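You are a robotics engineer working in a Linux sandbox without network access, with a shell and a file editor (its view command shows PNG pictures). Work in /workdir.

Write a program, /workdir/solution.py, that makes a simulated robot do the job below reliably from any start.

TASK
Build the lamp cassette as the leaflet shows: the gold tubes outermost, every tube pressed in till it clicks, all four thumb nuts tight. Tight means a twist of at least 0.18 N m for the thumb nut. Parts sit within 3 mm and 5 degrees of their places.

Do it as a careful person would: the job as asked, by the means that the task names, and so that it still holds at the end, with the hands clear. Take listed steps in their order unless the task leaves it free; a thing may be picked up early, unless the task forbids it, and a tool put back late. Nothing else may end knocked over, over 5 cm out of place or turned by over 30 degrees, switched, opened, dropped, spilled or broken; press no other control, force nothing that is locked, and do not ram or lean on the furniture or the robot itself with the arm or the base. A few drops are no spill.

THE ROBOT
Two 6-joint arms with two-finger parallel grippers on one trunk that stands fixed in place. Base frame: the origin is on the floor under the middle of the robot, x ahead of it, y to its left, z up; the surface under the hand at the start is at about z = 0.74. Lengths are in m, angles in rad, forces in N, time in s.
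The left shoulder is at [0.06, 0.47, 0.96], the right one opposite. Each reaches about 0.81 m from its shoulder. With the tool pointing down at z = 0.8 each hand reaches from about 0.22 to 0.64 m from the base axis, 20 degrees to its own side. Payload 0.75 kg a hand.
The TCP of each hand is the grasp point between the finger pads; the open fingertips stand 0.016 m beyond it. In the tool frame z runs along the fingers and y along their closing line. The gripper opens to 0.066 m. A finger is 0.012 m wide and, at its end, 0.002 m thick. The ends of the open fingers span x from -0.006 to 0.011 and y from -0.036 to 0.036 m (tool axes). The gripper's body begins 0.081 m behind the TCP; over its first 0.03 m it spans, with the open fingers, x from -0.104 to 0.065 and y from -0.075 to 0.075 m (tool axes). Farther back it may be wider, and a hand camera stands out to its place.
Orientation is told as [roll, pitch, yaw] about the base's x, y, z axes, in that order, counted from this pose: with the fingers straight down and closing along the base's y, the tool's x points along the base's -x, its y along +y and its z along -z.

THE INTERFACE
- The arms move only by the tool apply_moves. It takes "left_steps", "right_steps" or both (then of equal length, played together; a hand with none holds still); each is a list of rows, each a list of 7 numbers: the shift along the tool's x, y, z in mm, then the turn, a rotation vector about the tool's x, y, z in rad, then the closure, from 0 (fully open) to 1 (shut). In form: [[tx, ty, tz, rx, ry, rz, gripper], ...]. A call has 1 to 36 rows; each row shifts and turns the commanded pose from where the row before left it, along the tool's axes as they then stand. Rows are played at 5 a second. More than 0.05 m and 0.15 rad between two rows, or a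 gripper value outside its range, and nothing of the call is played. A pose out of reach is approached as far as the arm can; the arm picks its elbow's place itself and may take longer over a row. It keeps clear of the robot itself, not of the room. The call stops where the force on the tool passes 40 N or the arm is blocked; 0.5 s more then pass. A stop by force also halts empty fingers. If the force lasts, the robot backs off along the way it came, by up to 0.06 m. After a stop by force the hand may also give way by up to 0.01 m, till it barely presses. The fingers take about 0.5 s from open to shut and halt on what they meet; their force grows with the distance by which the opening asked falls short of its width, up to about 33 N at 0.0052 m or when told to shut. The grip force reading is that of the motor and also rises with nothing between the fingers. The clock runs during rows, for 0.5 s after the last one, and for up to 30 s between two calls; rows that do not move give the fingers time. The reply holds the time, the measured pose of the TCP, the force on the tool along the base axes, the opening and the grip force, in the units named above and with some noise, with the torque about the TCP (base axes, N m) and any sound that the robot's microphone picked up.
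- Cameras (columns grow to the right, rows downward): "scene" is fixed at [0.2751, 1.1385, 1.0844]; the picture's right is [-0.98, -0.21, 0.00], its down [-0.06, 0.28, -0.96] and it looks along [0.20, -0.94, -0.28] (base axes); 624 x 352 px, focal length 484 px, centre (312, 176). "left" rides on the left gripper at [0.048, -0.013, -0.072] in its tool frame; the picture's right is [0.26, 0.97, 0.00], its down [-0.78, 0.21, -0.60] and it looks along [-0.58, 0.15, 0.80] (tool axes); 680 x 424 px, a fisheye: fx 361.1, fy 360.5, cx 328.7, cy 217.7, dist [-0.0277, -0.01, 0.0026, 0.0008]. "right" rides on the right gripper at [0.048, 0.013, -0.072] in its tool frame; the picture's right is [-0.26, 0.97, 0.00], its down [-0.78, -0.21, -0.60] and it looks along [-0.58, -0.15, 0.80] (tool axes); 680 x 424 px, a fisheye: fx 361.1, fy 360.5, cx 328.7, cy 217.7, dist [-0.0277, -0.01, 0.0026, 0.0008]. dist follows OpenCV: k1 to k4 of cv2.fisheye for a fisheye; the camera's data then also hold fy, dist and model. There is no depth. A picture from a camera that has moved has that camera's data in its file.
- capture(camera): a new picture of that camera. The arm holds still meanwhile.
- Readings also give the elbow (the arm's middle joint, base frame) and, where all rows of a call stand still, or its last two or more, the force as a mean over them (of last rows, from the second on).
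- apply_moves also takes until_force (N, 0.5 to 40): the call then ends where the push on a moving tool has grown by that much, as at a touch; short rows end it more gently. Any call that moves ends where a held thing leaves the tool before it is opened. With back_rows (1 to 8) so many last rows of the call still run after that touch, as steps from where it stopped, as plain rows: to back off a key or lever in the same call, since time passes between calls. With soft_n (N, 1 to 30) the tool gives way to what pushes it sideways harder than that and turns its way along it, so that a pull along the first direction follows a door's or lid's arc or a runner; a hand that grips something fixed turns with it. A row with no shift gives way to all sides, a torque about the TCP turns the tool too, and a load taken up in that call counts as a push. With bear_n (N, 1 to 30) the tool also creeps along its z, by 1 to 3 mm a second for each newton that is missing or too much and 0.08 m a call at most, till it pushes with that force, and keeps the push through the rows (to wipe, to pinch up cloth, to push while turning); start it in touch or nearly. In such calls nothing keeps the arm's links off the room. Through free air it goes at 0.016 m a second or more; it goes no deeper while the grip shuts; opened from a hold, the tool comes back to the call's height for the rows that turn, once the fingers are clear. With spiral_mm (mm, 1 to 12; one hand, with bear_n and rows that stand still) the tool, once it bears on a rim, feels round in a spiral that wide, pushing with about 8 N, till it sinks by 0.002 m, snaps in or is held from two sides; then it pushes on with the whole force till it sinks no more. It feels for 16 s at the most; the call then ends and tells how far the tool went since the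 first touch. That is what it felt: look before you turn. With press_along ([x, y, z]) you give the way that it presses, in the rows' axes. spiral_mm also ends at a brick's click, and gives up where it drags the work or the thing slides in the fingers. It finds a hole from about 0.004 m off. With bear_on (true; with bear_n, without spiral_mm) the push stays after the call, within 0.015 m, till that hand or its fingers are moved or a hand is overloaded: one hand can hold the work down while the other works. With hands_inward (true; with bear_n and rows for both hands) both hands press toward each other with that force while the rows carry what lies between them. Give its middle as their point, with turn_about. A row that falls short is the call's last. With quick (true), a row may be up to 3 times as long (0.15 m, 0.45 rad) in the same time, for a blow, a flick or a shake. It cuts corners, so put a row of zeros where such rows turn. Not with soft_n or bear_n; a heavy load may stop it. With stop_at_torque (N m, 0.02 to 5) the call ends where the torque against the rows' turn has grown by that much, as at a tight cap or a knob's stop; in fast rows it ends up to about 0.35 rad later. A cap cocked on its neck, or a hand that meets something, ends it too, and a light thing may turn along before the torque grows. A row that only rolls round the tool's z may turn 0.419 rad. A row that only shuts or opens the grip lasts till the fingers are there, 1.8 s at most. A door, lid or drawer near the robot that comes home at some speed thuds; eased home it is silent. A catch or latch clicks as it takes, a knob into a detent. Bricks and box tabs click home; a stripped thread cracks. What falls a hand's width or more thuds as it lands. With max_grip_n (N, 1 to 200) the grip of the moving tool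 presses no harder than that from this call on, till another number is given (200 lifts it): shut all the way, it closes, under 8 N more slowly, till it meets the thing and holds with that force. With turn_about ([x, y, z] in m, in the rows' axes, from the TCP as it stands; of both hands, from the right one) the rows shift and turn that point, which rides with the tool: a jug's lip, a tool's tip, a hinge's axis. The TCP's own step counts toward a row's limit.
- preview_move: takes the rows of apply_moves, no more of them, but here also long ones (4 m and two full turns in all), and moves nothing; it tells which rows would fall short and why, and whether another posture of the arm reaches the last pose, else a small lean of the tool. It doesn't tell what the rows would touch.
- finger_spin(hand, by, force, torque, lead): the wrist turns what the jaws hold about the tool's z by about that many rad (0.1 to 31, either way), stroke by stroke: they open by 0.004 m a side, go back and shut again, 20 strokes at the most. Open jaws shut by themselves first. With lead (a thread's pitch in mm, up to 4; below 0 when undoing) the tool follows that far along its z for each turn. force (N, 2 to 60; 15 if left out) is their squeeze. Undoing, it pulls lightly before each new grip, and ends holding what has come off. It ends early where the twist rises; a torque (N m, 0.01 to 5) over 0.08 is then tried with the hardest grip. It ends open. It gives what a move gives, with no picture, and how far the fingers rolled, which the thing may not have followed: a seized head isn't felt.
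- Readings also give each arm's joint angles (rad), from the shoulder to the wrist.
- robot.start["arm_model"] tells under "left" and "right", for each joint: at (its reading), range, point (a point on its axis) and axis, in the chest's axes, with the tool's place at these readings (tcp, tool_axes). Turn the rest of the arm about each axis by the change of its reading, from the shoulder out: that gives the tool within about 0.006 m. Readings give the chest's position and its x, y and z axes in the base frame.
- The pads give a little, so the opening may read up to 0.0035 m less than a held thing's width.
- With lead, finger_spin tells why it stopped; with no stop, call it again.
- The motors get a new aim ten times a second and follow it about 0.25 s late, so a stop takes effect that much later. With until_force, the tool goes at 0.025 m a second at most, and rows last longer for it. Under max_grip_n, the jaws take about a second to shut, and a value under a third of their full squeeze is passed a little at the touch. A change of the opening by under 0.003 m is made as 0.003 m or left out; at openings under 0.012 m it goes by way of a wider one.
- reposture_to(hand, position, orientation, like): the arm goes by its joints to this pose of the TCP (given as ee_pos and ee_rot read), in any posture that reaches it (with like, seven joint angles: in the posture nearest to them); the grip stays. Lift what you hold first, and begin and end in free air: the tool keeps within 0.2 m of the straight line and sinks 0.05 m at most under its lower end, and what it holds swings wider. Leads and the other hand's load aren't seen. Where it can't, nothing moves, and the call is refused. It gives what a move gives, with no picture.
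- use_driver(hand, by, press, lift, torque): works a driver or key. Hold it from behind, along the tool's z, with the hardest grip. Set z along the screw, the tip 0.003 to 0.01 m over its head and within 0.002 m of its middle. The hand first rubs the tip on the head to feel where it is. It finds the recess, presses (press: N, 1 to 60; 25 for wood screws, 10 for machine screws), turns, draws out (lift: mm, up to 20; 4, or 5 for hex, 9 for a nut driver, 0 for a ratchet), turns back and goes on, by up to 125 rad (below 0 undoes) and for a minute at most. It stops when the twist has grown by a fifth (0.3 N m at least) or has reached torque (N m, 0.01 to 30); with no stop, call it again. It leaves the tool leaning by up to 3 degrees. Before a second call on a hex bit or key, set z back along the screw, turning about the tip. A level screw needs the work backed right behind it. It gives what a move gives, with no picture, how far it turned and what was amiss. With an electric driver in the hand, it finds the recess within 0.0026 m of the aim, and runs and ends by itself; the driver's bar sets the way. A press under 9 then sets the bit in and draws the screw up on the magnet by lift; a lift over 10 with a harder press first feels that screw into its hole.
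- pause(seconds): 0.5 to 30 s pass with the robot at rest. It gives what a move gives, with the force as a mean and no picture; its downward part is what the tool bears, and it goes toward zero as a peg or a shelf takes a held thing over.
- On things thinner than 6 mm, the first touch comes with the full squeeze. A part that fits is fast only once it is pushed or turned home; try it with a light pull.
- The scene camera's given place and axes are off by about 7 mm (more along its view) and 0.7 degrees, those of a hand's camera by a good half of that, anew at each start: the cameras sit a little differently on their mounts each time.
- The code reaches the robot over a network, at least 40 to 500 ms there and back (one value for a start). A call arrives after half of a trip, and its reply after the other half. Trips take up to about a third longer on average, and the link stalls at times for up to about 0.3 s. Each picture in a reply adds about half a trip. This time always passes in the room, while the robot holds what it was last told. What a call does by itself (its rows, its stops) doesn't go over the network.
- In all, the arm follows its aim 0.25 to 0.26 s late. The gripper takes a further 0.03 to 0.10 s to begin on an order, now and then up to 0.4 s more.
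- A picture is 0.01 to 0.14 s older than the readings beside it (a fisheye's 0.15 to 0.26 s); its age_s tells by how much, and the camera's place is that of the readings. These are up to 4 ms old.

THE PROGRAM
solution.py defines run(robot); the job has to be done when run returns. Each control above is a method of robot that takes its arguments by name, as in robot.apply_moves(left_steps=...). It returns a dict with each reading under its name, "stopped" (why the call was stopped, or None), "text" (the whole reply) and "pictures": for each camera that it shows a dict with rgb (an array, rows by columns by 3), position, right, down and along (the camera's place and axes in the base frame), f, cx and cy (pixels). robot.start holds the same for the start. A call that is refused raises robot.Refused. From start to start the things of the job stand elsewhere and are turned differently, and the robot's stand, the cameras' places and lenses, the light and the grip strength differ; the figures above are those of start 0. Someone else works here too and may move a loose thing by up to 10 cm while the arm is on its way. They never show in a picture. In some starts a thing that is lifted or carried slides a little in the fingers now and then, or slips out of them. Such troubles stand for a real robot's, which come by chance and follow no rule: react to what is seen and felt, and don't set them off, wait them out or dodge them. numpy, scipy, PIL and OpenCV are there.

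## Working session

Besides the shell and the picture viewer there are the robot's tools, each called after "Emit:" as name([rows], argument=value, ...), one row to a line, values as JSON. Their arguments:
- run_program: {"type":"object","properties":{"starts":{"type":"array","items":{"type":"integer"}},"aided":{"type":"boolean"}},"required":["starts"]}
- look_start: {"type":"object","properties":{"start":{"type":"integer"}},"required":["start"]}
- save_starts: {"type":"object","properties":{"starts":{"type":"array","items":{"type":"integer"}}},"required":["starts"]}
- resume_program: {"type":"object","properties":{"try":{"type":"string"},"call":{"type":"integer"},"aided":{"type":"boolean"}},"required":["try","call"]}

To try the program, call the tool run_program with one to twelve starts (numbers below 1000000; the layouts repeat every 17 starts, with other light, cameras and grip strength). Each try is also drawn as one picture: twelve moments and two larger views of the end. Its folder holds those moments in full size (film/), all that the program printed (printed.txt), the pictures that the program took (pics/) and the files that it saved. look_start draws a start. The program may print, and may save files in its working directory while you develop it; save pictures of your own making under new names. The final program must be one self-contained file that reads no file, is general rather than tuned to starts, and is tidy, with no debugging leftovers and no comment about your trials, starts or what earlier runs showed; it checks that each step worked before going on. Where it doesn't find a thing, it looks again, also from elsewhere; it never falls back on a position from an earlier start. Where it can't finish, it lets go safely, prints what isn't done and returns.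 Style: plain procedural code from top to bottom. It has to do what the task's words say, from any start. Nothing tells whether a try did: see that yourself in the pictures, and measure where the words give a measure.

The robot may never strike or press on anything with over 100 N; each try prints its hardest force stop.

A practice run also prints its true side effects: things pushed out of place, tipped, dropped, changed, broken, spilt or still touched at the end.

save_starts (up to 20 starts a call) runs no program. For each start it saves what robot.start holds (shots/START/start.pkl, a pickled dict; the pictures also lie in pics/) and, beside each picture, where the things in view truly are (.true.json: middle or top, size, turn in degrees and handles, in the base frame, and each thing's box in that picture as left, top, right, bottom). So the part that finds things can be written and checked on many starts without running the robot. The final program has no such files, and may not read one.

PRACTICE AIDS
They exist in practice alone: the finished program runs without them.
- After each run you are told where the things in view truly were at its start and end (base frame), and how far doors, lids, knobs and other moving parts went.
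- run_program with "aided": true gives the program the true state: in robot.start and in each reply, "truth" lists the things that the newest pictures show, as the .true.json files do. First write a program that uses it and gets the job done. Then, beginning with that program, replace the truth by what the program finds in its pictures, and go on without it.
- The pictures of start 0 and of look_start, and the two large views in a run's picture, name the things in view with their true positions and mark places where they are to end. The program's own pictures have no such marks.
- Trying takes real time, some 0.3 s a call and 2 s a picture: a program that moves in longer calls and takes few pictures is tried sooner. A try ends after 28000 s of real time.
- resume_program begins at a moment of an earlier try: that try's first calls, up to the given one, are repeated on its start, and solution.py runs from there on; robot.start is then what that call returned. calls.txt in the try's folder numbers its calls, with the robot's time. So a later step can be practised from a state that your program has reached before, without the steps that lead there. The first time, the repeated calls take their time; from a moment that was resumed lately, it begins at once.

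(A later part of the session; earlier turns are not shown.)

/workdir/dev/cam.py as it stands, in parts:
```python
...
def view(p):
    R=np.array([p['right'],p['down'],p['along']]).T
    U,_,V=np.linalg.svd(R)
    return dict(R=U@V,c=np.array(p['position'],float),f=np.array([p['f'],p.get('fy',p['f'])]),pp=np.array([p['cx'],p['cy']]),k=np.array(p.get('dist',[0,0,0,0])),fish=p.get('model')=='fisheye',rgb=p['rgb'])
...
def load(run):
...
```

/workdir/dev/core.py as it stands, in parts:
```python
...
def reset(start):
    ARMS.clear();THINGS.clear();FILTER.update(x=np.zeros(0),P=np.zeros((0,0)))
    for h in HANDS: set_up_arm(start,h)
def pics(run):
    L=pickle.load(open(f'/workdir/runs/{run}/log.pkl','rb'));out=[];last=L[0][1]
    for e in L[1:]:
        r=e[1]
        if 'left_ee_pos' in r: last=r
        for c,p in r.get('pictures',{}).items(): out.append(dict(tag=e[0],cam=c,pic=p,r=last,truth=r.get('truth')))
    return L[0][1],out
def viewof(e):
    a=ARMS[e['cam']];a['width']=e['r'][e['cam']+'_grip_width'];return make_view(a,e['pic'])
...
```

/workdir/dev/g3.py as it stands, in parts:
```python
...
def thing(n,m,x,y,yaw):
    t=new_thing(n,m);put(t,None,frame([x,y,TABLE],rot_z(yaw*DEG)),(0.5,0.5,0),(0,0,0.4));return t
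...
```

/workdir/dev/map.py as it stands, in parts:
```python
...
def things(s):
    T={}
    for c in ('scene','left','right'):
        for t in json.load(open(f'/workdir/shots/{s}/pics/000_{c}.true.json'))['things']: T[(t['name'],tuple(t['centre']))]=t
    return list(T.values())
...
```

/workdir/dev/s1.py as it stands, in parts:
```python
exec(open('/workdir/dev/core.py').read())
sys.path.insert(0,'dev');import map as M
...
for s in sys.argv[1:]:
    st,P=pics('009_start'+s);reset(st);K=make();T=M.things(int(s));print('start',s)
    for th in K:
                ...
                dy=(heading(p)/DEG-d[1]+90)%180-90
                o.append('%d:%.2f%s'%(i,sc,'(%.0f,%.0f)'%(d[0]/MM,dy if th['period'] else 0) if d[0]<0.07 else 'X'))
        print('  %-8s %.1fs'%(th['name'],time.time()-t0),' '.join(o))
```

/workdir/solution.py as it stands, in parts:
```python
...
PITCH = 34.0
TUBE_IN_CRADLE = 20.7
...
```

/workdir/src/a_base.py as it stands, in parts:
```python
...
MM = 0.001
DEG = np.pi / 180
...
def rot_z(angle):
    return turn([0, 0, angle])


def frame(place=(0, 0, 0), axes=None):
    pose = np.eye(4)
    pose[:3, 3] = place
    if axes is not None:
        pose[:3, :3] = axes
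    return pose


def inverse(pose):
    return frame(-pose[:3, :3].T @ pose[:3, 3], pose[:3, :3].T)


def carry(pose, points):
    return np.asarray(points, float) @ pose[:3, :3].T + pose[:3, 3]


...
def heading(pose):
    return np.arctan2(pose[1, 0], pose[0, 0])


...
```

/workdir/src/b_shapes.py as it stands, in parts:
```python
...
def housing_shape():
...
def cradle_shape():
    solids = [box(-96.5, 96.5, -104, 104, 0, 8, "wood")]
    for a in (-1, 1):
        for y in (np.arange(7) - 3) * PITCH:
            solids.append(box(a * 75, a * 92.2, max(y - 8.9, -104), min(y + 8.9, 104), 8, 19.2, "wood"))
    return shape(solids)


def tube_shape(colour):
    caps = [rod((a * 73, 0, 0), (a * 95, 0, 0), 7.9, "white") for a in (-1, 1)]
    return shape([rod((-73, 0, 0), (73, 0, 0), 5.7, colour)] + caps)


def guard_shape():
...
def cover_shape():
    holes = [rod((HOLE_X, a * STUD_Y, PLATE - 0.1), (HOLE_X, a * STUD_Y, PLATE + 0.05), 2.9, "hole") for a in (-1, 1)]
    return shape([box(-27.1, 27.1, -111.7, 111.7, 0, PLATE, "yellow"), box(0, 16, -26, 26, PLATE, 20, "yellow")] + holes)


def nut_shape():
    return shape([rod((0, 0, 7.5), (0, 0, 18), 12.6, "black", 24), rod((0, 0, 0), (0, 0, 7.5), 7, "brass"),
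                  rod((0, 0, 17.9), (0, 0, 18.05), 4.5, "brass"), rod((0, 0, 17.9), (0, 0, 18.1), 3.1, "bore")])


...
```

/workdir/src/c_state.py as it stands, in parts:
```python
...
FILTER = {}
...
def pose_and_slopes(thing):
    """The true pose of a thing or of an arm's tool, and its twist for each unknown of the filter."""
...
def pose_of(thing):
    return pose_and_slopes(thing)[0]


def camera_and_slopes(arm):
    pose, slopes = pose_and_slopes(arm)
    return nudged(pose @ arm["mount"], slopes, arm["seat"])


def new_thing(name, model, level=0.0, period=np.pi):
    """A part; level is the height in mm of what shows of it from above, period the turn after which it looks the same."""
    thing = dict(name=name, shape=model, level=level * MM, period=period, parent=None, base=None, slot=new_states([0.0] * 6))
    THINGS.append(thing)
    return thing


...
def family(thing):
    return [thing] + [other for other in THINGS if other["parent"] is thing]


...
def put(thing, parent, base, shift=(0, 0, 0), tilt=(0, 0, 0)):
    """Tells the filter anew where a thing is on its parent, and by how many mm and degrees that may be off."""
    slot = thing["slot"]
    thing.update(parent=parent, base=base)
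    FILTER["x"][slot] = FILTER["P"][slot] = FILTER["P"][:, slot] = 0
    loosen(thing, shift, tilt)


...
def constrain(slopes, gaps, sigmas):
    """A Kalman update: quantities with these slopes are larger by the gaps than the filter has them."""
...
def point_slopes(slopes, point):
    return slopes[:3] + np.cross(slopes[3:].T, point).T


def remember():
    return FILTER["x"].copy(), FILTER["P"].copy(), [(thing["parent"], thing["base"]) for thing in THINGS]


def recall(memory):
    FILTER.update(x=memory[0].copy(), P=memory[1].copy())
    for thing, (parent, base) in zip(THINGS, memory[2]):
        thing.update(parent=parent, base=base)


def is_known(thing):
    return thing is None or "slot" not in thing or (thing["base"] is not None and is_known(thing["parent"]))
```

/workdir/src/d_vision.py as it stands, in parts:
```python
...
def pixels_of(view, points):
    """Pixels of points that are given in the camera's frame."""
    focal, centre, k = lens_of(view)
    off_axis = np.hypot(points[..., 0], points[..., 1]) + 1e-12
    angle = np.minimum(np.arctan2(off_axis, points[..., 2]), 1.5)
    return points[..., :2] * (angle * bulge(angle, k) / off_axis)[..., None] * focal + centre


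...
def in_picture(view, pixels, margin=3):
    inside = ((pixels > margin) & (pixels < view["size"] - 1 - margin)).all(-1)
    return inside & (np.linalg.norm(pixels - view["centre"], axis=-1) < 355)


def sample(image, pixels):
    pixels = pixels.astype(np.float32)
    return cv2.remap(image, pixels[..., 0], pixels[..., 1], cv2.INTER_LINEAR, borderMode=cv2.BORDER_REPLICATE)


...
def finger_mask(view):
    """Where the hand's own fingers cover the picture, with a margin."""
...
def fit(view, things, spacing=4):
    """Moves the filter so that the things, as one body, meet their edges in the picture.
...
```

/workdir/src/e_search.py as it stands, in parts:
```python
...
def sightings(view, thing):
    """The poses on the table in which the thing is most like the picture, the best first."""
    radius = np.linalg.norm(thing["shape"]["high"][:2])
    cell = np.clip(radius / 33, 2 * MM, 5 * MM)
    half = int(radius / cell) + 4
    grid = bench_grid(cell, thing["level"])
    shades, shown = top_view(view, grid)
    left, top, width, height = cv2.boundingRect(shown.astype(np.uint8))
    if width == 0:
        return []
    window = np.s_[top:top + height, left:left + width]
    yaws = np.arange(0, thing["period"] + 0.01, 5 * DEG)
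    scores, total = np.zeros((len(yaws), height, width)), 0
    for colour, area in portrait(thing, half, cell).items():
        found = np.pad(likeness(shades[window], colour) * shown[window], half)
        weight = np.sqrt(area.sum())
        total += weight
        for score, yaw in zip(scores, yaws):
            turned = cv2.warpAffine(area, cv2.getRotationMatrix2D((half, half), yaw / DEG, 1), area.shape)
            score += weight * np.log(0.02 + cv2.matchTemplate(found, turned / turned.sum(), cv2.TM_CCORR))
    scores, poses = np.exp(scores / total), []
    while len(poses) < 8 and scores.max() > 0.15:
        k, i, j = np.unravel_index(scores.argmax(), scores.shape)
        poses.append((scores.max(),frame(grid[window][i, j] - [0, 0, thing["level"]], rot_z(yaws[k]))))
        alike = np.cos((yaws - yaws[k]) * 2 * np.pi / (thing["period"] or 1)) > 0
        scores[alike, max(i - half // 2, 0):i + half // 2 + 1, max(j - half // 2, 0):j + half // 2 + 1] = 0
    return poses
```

```bash
cd /workdir && python3 - <<'EOF'
p='src/e_search.py';s=open(p).read()
s=s.replace('''    while len(poses) < 8 and scores.max() > 0.15:''','''    while len(poses) < 8 and scores.max() > 0.27:''')
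s+='''

def share_shown(view, thing, pose):
    points = carry(inverse(camera_and_slopes(view["arm"])[0]) @ pose, thing["shape"]["point"][::3])
    pixels = pixels_of(view, points)
    return (in_picture(view, pixels) & (sample(finger_mask(view), pixels[None])[0] == 0)).mean()


def lay(thing, pose, shift=7, twist=4):
    """The thing lies flat on the table in about this pose."""
    put(thing, None, pose, (shift, shift, 0.2), (0.05, 0.05, twist if thing["period"] else 0))


def adopt(view, thing, pose):
    """Takes a sighting in: as news about the arm where the filter's doubts explain it, else as a new place."""
    if is_known(thing) and thing["parent"] is None:
        known, slopes = pose_and_slopes(thing)
        slopes = slopes - camera_and_slopes(view["arm"])[1]
        slopes = np.vstack([point_slopes(slopes, known[:3, 3])[:2], slopes[5]])
        period = thing["period"] or 1e-9
        gaps = np.r_[(pose - known)[:2, 3], (heading(pose) - heading(known) + period / 2) % period - period / 2]
        spread = slopes @ FILTER["P"] @ slopes.T
        if spread[0, 0] + spread[1, 1] > (10 * MM) ** 2 and gaps @ np.linalg.solve(spread + np.diag(SIGHTING ** 2), gaps) < 12:
            return constrain(slopes, gaps, SIGHTING)
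        pose = frame(pose[:3, 3], rot_z(heading(known) + gaps[2]))
    lay(thing, pose)


SIGHTING = np.array([7 * MM, 7 * MM, 4 * DEG])
'''
open(p,'w').write(s)
EOF
cat > dev/s2.py <<'EOF'
exec(open('/workdir/dev/core.py').read())
sys.path.insert(0,'dev');import map as M
def make():
    H=new_thing('housing',housing_shape(),24);C=new_thing('cradle',cradle_shape(),16);G=new_thing('guard',guard_shape(),4)
    for k in range(6): put(new_thing('ruby',tube_shape('ruby'),8),C,frame(np.array([0,(k-2.5)*PITCH,TUBE_IN_CRADLE])*MM),(1,0.3,0.2),(0,0.1,0.2))
    return H,C,G,new_thing('cover',cover_shape(),3,2*np.pi),new_thing('nut',nut_shape(),13,0)
for s in sys.argv[1:]:
    st,P=pics('009_start'+s);reset(st);K=make();T=M.things(int(s));print('start',s)
    for th in K:
        o=[];t0=time.time()
        for i,e in enumerate(P):
            v=viewof(e)
            for sc,p in sightings(v,th)[:4]:
                sh=share_shown(v,th,p)
                if sh<0.7: continue
                m=remember();adopt(v,th,p);q=fit(v,family(th));p2=pose_of(th);recall(m)
                d=min((np.linalg.norm(p[:2,3]-t['centre'][:2]),t['yaw']) for t in T if th['name'] in t['name'])
                per=th['period']/DEG or 1;dy=(heading(p2)/DEG-d[1]+per/2)%per-per/2
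                o.append('%d:%.2f/%.2f/%s%s'%(i,sc,sh,q and '%.2f'%q,'(%.0f,%.0f)'%(d[0]/MM,dy) if d[0]<0.07 else 'X'))
        print('  %-8s %.1fs'%(th['name'],time.time()-t0),' '.join(o))
EOF
python3 dev/s2.py 12 0 3 14
```

```text
start 12
  housing  1.4s 3:0.44/0.93/0.94(6,2) 3:0.35/0.89/0.33(49,-89) 3:0.33/0.99/0.31X 3:0.31/0.88/0.34X
  cradle   1.2s 5:0.35/1.00/0.73(14,2)
  guard    2.2s 0:0.63/1.00/0.99(8,0) 0:0.43/1.00/0.52X 0:0.42/1.00/0.40X 0:0.38/1.00/0.21(25,-90) 1:0.31/1.00/0.13X 1:0.29/0.97/0.27X 1:0.27/1.00/0.09X 1:0.27/1.00/0.13X 3:0.40/1.00/0.23X 3:0.35/0.99/0.16X 3:0.35/1.00/0.16X 3:0.34/1.00/0.23X 4:0.32/1.00/0.13X 4:0.30/0.98/0.08X 4:0.28/0.88/0.05X 4:0.28/1.00/0.21X
  cover    3.4s 1:0.40/1.00/1.00(9,-1) 1:0.39/1.00/0.81(9,178) 1:0.31/1.00/0.52X 1:0.30/1.00/0.61X 2:0.34/0.82/1.00(42,-7) 2:0.33/0.76/0.89(34,173) 2:0.31/0.96/0.37X 2:0.30/1.00/0.38X 5:0.47/0.96/1.00(8,4) 5:0.46/0.95/0.80(8,-176) 5:0.39/0.84/0.32X 5:0.39/0.79/0.37X 6:0.35/1.00/1.00(28,3) 6:0.33/1.00/0.85(25,-177) 6:0.31/1.00/1.00(45,4) 6:0.31/1.00/0.62(48,-176)
  nut      0.8s 3:0.31/1.00/0.76(42,0) 3:0.31/1.00/0.79(60,0) 3:0.30/1.00/0.73(53,0) 4:0.39/1.00/0.94(42,-0) 4:0.39/1.00/0.96(35,-0) 5:0.56/1.00/0.99(12,-0) 5:0.52/1.00/1.00(14,0) 5:0.50/1.00/1.00(8,0) 6:0.52/1.00/1.00(21,-0) 6:0.44/1.00/0.99(23,0)
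start 0
  housing  1.3s 0:0.31/0.85/0.39X 3:0.41/0.76/0.92(12,-3) 3:0.35/0.86/0.33(13,86) 3:0.31/0.91/0.48X
  cradle   1.2s 4:0.43/1.00/0.81(11,-3) 4:0.27/0.99/0.53X
  guard    1.9s 0:0.42/0.79/0.96(16,-2) 0:0.41/1.00/0.27X 0:0.39/0.98/0.13X 0:0.39/0.99/0.11X 1:0.52/0.93/0.97(17,-1) 1:0.40/1.00/0.50X 1:0.35/0.99/0.17(42,90) 1:0.33/1.00/0.50X 3:0.36/1.00/0.18X 3:0.34/1.00/0.11X 3:0.32/1.00/0.14X 3:0.31/0.82/0.14X
  cover    3.3s 1:0.28/0.94/0.55(40,-3) 2:0.42/1.00/1.00(20,-1) 2:0.42/1.00/0.82(20,179) 2:0.36/1.00/0.37X 2:0.36/1.00/0.37X 4:0.40/0.97/0.48X 4:0.40/0.97/0.50X 4:0.34/0.71/1.00(33,-9) 4:0.34/0.71/0.81(33,171) 5:0.45/1.00/0.99(34,-5) 5:0.45/1.00/0.76(34,176) 5:0.35/0.87/0.55X 5:0.35/0.88/0.54X 6:0.33/0.92/0.82(45,177) 6:0.33/0.93/0.99(41,-1)
  nut      0.9s 0:0.53/1.00/0.99(11,-0) 0:0.41/1.00/0.98(9,-0) 0:0.37/1.00/0.97(8,0) 1:0.37/1.00/0.98(14,0) 3:0.54/1.00/1.00(17,0) 3:0.53/1.00/0.99(18,0) 3:0.43/1.00/0.90(22,-0) 3:0.33/1.00/0.70(36,-0) 4:0.58/1.00/0.99(14,-0) 4:0.51/1.00/1.00(19,0) 4:0.43/1.00/1.00(29,0) 5:0.56/1.00/1.00(16,-0) 5:0.48/1.00/1.00(26,0) 5:0.41/1.00/1.00(30,-0) 6:0.43/1.00/1.00(26,-0) 6:0.29/0.96/0.93(37,0)
start 3
  housing  1.2s 3:0.48/0.96/0.94(15,0) 3:0.38/0.91/0.36(21,86) 3:0.32/0.99/0.32X
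  cradle   1.1s 4:0.42/0.84/0.82(22,0)
  guard    2.0s 0:0.40/0.78/0.99(47,-8) 0:0.37/1.00/0.12X 0:0.36/1.00/0.19X 0:0.34/0.99/0.29(9,88) 1:0.48/0.99/0.94(36,-6) 1:0.36/1.00/0.26X 1:0.36/1.00/0.33(56,-90) 1:0.33/0.99/0.49X 3:0.35/1.00/0.19X 3:0.34/1.00/0.18X 3:0.34/1.00/0.15X 3:0.33/0.99/0.21X 4:0.29/1.00/0.11X 4:0.28/0.85/0.14X 4:0.27/1.00/0.17X
  cover    3.1s 1:0.33/0.81/1.00(32,-5) 2:0.57/0.91/0.98(12,-2) 2:0.52/0.93/0.81(12,177) 2:0.42/1.00/0.43(62,-179) 2:0.42/0.94/0.45(55,-4) 4:0.37/0.93/0.39(61,2) 4:0.36/0.84/0.85(58,-177) 5:0.47/1.00/1.00(19,1) 5:0.44/1.00/0.82(20,-179) 5:0.43/1.00/0.39X 5:0.39/1.00/0.48X 6:0.31/0.82/0.72(66,178) 6:0.30/0.94/0.96(38,-3) 6:0.28/0.91/0.33X
  nut      0.9s 0:0.32/1.00/0.95(54,-0) 0:0.32/1.00/0.96(22,-0) 3:0.48/1.00/0.99(19,-0) 3:0.38/1.00/0.90(27,-0) 3:0.37/1.00/0.80(25,-0) 3:0.36/1.00/0.75(28,-0) 4:0.59/1.00/0.99(18,-0) 4:0.40/1.00/0.97(30,-0) 5:0.54/1.00/0.99(19,-0) 5:0.53/1.00/1.00(20,-0) 5:0.46/1.00/1.00(24,-0) 6:0.40/0.87/1.00(24,-0) 6:0.37/1.00/0.98(48,0)
start 14
  housing  1.3s 0:0.28/0.85/0.24X 3:0.45/0.99/0.88(25,4) 3:0.40/1.00/0.29(30,-86) 3:0.32/1.00/0.23X 3:0.28/0.98/0.13X
  cradle   1.2s 4:0.42/0.94/0.73(25,5) 4:0.29/0.81/0.47X
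  guard    1.9s 0:0.58/0.99/0.78(10,2) 0:0.40/1.00/0.38X 0:0.40/1.00/0.25X 0:0.38/1.00/0.23(59,89) 1:0.41/0.79/0.89(12,2) 1:0.33/1.00/0.38X 1:0.32/1.00/0.37X 1:0.31/0.99/0.17X 3:0.33/1.00/0.16X 3:0.31/0.99/0.18X 3:0.30/0.98/0.18X 3:0.29/1.00/0.12X 4:0.29/0.99/0.10X
  cover    3.3s 1:0.43/1.00/0.99(14,1) 1:0.43/1.00/0.84(14,-179) 1:0.36/1.00/0.83(60,-178) 1:0.36/1.00/0.99(60,2) 2:0.49/1.00/1.00(12,1) 2:0.49/1.00/0.80(12,-179) 2:0.40/0.93/0.49(63,-176) 2:0.39/0.94/1.00(63,6) 5:0.53/0.86/0.99(15,-0) 5:0.52/0.92/0.79(43,-180) 5:0.50/0.96/0.50X 5:0.41/1.00/0.28X 6:0.46/0.97/1.00(9,3) 6:0.43/0.97/0.81(9,-177) 6:0.34/1.00/0.48X 6:0.32/1.00/0.50X
  nut      0.8s 0:0.40/1.00/0.96(11,0) 0:0.29/0.76/0.92(10,0) 3:0.43/1.00/0.98(16,-0) 3:0.30/1.00/0.76(42,-0) 4:0.48/1.00/1.00(9,0) 5:0.52/1.00/0.99(10,-0) 5:0.47/1.00/0.98(9,-0) 5:0.32/1.00/0.84(10,-0) 5:0.31/1.00/0.93(15,-0)
```

```bash
cd /workdir && cat > dev/room.py <<'EOF'
import sys;sys.path.insert(0,'dev')
from map import *
def outline(t):
    a=np.radians(t['yaw']);R=np.array([[np.cos(a),-np.sin(a)],[np.sin(a),np.cos(a)]]);h=np.array(t['size'][:2])/2;u=np.linspace(-1,1,60);o=np.ones(60)
    return np.array(t['centre'][:2])+(np.vstack([np.c_[u,o],np.c_[u,-o],np.c_[o,u],np.c_[-o,u]])*h)@R.T
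def room(c,d,half,hl,T,m=0.008):
    best=(0.5,'')
    for t in T:
        p=outline(t)-c;al=p@d-half;la=np.abs(p@[-d[1],d[0]])-hl;k=(al>0)&(la<m)
        if k.any(): best=min(best,(al[k].min()-m,t['name'][-6:]))
    return best
SL,SR=np.array([0.06,0.47]),np.array([0.06,-0.47])
for s in range(17):
    T=things(s);H=[t for t in T if 'housing' in t['name']][0];c=np.array(H['centre'][:2]);a=np.radians(H['yaw'])
    ax=[np.array([np.cos(a+k*np.pi/2),np.sin(a+k*np.pi/2)]) for k in range(4)];hs=[0.125,0.117]*2
    k=int(np.argmin([d[0] for d in ax]));j=int(np.argmin([d[1] for d in ax]))
    O=[t for t in T if any(n in t['name'] for n in('cradle','guard','cover'))];N=[t for t in T if 'nut' in t['name']]
    edge=min(t['centre'][0] for t in N)-0.04
    want=max(0,c[0]-max(edge+0.105,0.36));r=room(c,ax[k],hs[k],hs[j],O);n=room(c,ax[k],hs[k],hs[j],N)
    c1=c+ax[k]*min(want/-ax[k][0],r[0]);st=[c1+ax[0]*0.11*u+ax[1]*0.08*v for u in(1,-1) for v in (1,-1)]
    print('%2d edge %.2f want %.3f room %.3f %-6s nuts %.3f -> %.3f %.3f right room %.3f guardR %.3f studs L %s R %s'%(s,edge,want,*r,n[0],*c1,room(c1,ax[j],hs[j],hs[k],O)[0],np.linalg.norm(c1-SR),*[np.round(sorted(np.linalg.norm(p-S) for p in st),2) for S in(SL,SR)]))
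EOF
python3 dev/room.py
```

```text
 0 edge 0.24 want 0.126 room 0.500        nuts 0.051 -> 0.360 0.050 right room 0.017 guardR 0.600 studs L [0.39 0.53 0.53 0.65] R [0.48 0.6  0.63 0.73]
 1 edge 0.30 want 0.128 room 0.500        nuts 0.037 -> 0.408 0.108 right room 0.035 guardR 0.675 studs L [0.37 0.51 0.53 0.64] R [0.54 0.62 0.75 0.81]
 2 edge 0.21 want 0.073 room 0.500        nuts 0.046 -> 0.360 0.063 right room 0.066 guardR 0.611 studs L [0.37 0.49 0.56 0.64] R [0.48 0.56 0.68 0.75]
 3 edge 0.27 want 0.086 room 0.500        nuts 0.500 -> 0.374 0.100 right room 0.042 guardR 0.651 studs L [0.35 0.47 0.53 0.62] R [0.52 0.61 0.72 0.79]
 4 edge 0.30 want 0.094 room 0.500        nuts 0.500 -> 0.409 0.166 right room 0.151 guardR 0.725 studs L [0.34 0.47 0.49 0.59] R [0.6  0.66 0.81 0.86]
 5 edge 0.20 want 0.083 room 0.500        nuts 0.038 -> 0.360 0.040 right room 0.011 guardR 0.591 studs L [0.39 0.49 0.59 0.66] R [0.46 0.56 0.65 0.73]
 6 edge 0.27 want 0.108 room 0.500        nuts 0.041 -> 0.377 0.045 right room 0.063 guardR 0.605 studs L [0.4  0.52 0.57 0.67] R [0.47 0.55 0.68 0.74]
 7 edge 0.21 want 0.083 room 0.500        nuts 0.043 -> 0.360 0.103 right room 0.023 guardR 0.647 studs L [0.34 0.45 0.53 0.61] R [0.51 0.6  0.71 0.78]
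 8 edge 0.21 want 0.086 room 0.500        nuts 0.024 -> 0.360 0.084 right room 0.015 guardR 0.630 studs L [0.35 0.46 0.55 0.62] R [0.49 0.6  0.69 0.77]
 9 edge 0.28 want 0.126 room 0.500        nuts 0.039 -> 0.386 0.105 right room 0.028 guardR 0.661 studs L [0.36 0.5  0.52 0.62] R [0.54 0.66 0.69 0.79]
10 edge 0.30 want 0.077 room 0.500        nuts 0.500 -> 0.404 0.096 right room 0.035 guardR 0.662 studs L [0.37 0.5  0.55 0.64] R [0.53 0.62 0.72 0.8 ]
11 edge 0.25 want 0.124 room 0.500        nuts 0.500 -> 0.360 0.081 right room 0.079 guardR 0.627 studs L [0.36 0.46 0.55 0.63] R [0.54 0.58 0.7  0.73]
12 edge 0.30 want 0.115 room 0.500        nuts 0.500 -> 0.406 0.151 right room 0.004 guardR 0.711 studs L [0.33 0.45 0.53 0.61] R [0.57 0.69 0.75 0.85]
13 edge 0.24 want 0.122 room 0.500        nuts 0.040 -> 0.360 0.019 right room 0.055 guardR 0.574 studs L [0.41 0.5  0.61 0.68] R [0.44 0.55 0.63 0.71]
14 edge 0.31 want 0.101 room 0.500        nuts 0.012 -> 0.415 0.088 right room 0.024 guardR 0.661 studs L [0.39 0.52 0.56 0.66] R [0.54 0.66 0.69 0.79]
15 edge 0.16 want 0.000 room 0.500        nuts 0.500 -> 0.325 0.153 right room 0.012 guardR 0.677 studs L [0.28 0.42 0.45 0.55] R [0.57 0.66 0.72 0.8 ]
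16 edge 0.21 want 0.039 room 0.500        nuts 0.500 -> 0.360 0.075 right room 0.023 guardR 0.622 studs L [0.37 0.51 0.52 0.63] R [0.5  0.62 0.66 0.75]
```

```bash
cd /workdir && df -h . | tail -1; du -sh runs; ls runs/031_start16/pics | head -6; ls -la runs/031_start16 runs/030_start16 | grep -E "log|printed|solution"; cat runs/031_start16/pics/*left.json | head -c 600; python3 -c "
import pickle
L=pickle.load(open('/workdir/runs/031_start16/log.pkl','rb'))
for i in (4,5,6,13): print(L[i][2][0],[k for k in L[i][1].keys()],len(L[i][1].get('pictures',{})))
print(L[5][1]['text'])"
```

```text
/dev/vda        252G  2.8G   79G   4% /
1.2G	runs
147_left.json
147_left.png
154_left.json
154_left.png
169_left.json
169_left.png
-rw-r--r--  1 agent agent 4487381 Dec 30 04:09 log.pkl
-rw-r--r--  1 agent agent    2128 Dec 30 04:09 printed.txt
-rw-r--r--  1 agent agent   42909 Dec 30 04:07 solution.py
-rw-r--r--  1 agent agent 9926985 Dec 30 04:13 log.pkl
-rw-r--r--  1 agent agent    2539 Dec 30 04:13 printed.txt
-rw-r--r--  1 agent agent   42915 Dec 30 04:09 solution.py
{"position": [0.5573, 0.1623, 0.8771], "right": [0.1081, -0.9934, 0.0387], "down": [-0.7978, -0.0635, 0.5996], "along": [-0.5931, -0.0957, -0.7994], "f": 361.1, "cx": 328.7, "cy": 217.7, "fy": 360.5, "dist": [-0.0277, -0.01, 0.0026, 0.0008], "model": "fisheye", "age_s": 0.18}{"position": [0.5467, 0.1217, 0.8886], "right": [-0.7058, -0.7077, 0.0309], "down": [-0.5671, 0.5906, 0.5742], "along": [-0.4246, 0.3877, -0.8181], "f": 361.1, "cx": 328.7, "cy": 217.7, "fy": 360.5, "dist": [-0.0277, -0.01, 0.0026, 0.0008], "model": "fisheye", "age_s": 0.183}{"position": [0.5435, 0.1253, 0.8874], "right": reposture_to ['stopped', 'text', 'time', 'left_ee_pos', 'left_ee_rot', 'left_ft_force', 'left_torque', 'left_grip_width', 'left_finger_force',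 'left_joint angles', 'left_elbow', 'right_ee_pos', 'right_ee_rot', 'right_ft_force', 'right_torque', 'right_grip_width', 'right_finger_force', 'right_joint angles', 'right_elbow', 'chest position', 'chest axes', 'truth', 'pictures'] 0
pause ['stopped', 'text', 'time', 'left_ee_pos', 'left_ee_rot', 'left_ft_force', 'left_mean force', 'left_torque', 'left_grip_width', 'left_finger_force', 'left_joint angles', 'left_elbow', 'right_ee_pos', 'right_ee_rot', 'right_ft_force', 'right_mean force', 'right_torque', 'right_grip_width', 'right_finger_force', 'right_joint angles', 'right_elbow', 'chest position', 'chest axes', 'truth', 'pictures'] 0
capture ['stopped', 'text', 'taken', 'truth', 'pictures'] 1
apply_moves ['stopped', 'text', 'time', 'left_ee_pos', 'left_ee_rot', 'left_ft_force', 'left_torque', 'left_grip_width', 'left_finger_force', 'left_joint angles', 'left_elbow', 'right_ee_pos', 'right_ee_rot', 'right_ft_force', 'right_torque', 'right_grip_width', 'right_finger_force', 'right_joint angles', 'right_elbow', "left joints allow a turn about the tool's z of", 'chest position', 'chest axes', 'truth', 'pictures'] 0
time: 159.9
left_ee_pos: [0.5111, 0.1529, 0.8144]
left_ee_rot: [0.021, 0.033, 2.101]
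left_ft_force: [2.6, -1.6, 5.0]
left_mean force: [4.2, -2.91, 4.7]
left_torque: [0.27, 0.29, -0.06]
left_grip_width: 0.0362
left_finger_force: 0.0
left_joint angles: [0.6, 0.848, 0.0, 1.063, 0.037, 1.21, 2.688]
left_elbow: [0.2781, 0.3209, 1.1139]
right_ee_pos: [0.2687, -0.45, 0.9956]
right_ee_rot: [-0.003, 0.011, 0.005]
right_ft_force: [0.0, -0.1, 0.3]
right_mean force: [-0.05, -0.18, 0.26]
right_torque: [0.05, -0.01, 0.01]
right_grip_width: 0.0659
right_finger_force: 0.2
right_joint angles: [0.098, -0.468, 0.0, 2.238, -0.003, 1.382, 0.093]
right_elbow: [-0.022, -0.4779, 1.2551]
chest position: [0.0001, -0.0002, 0.96]
chest axes: [[1.0, 0.0, 0.0], [0.0, 1.0, 0.0], [0.0, 0.0, 1.0]]
```

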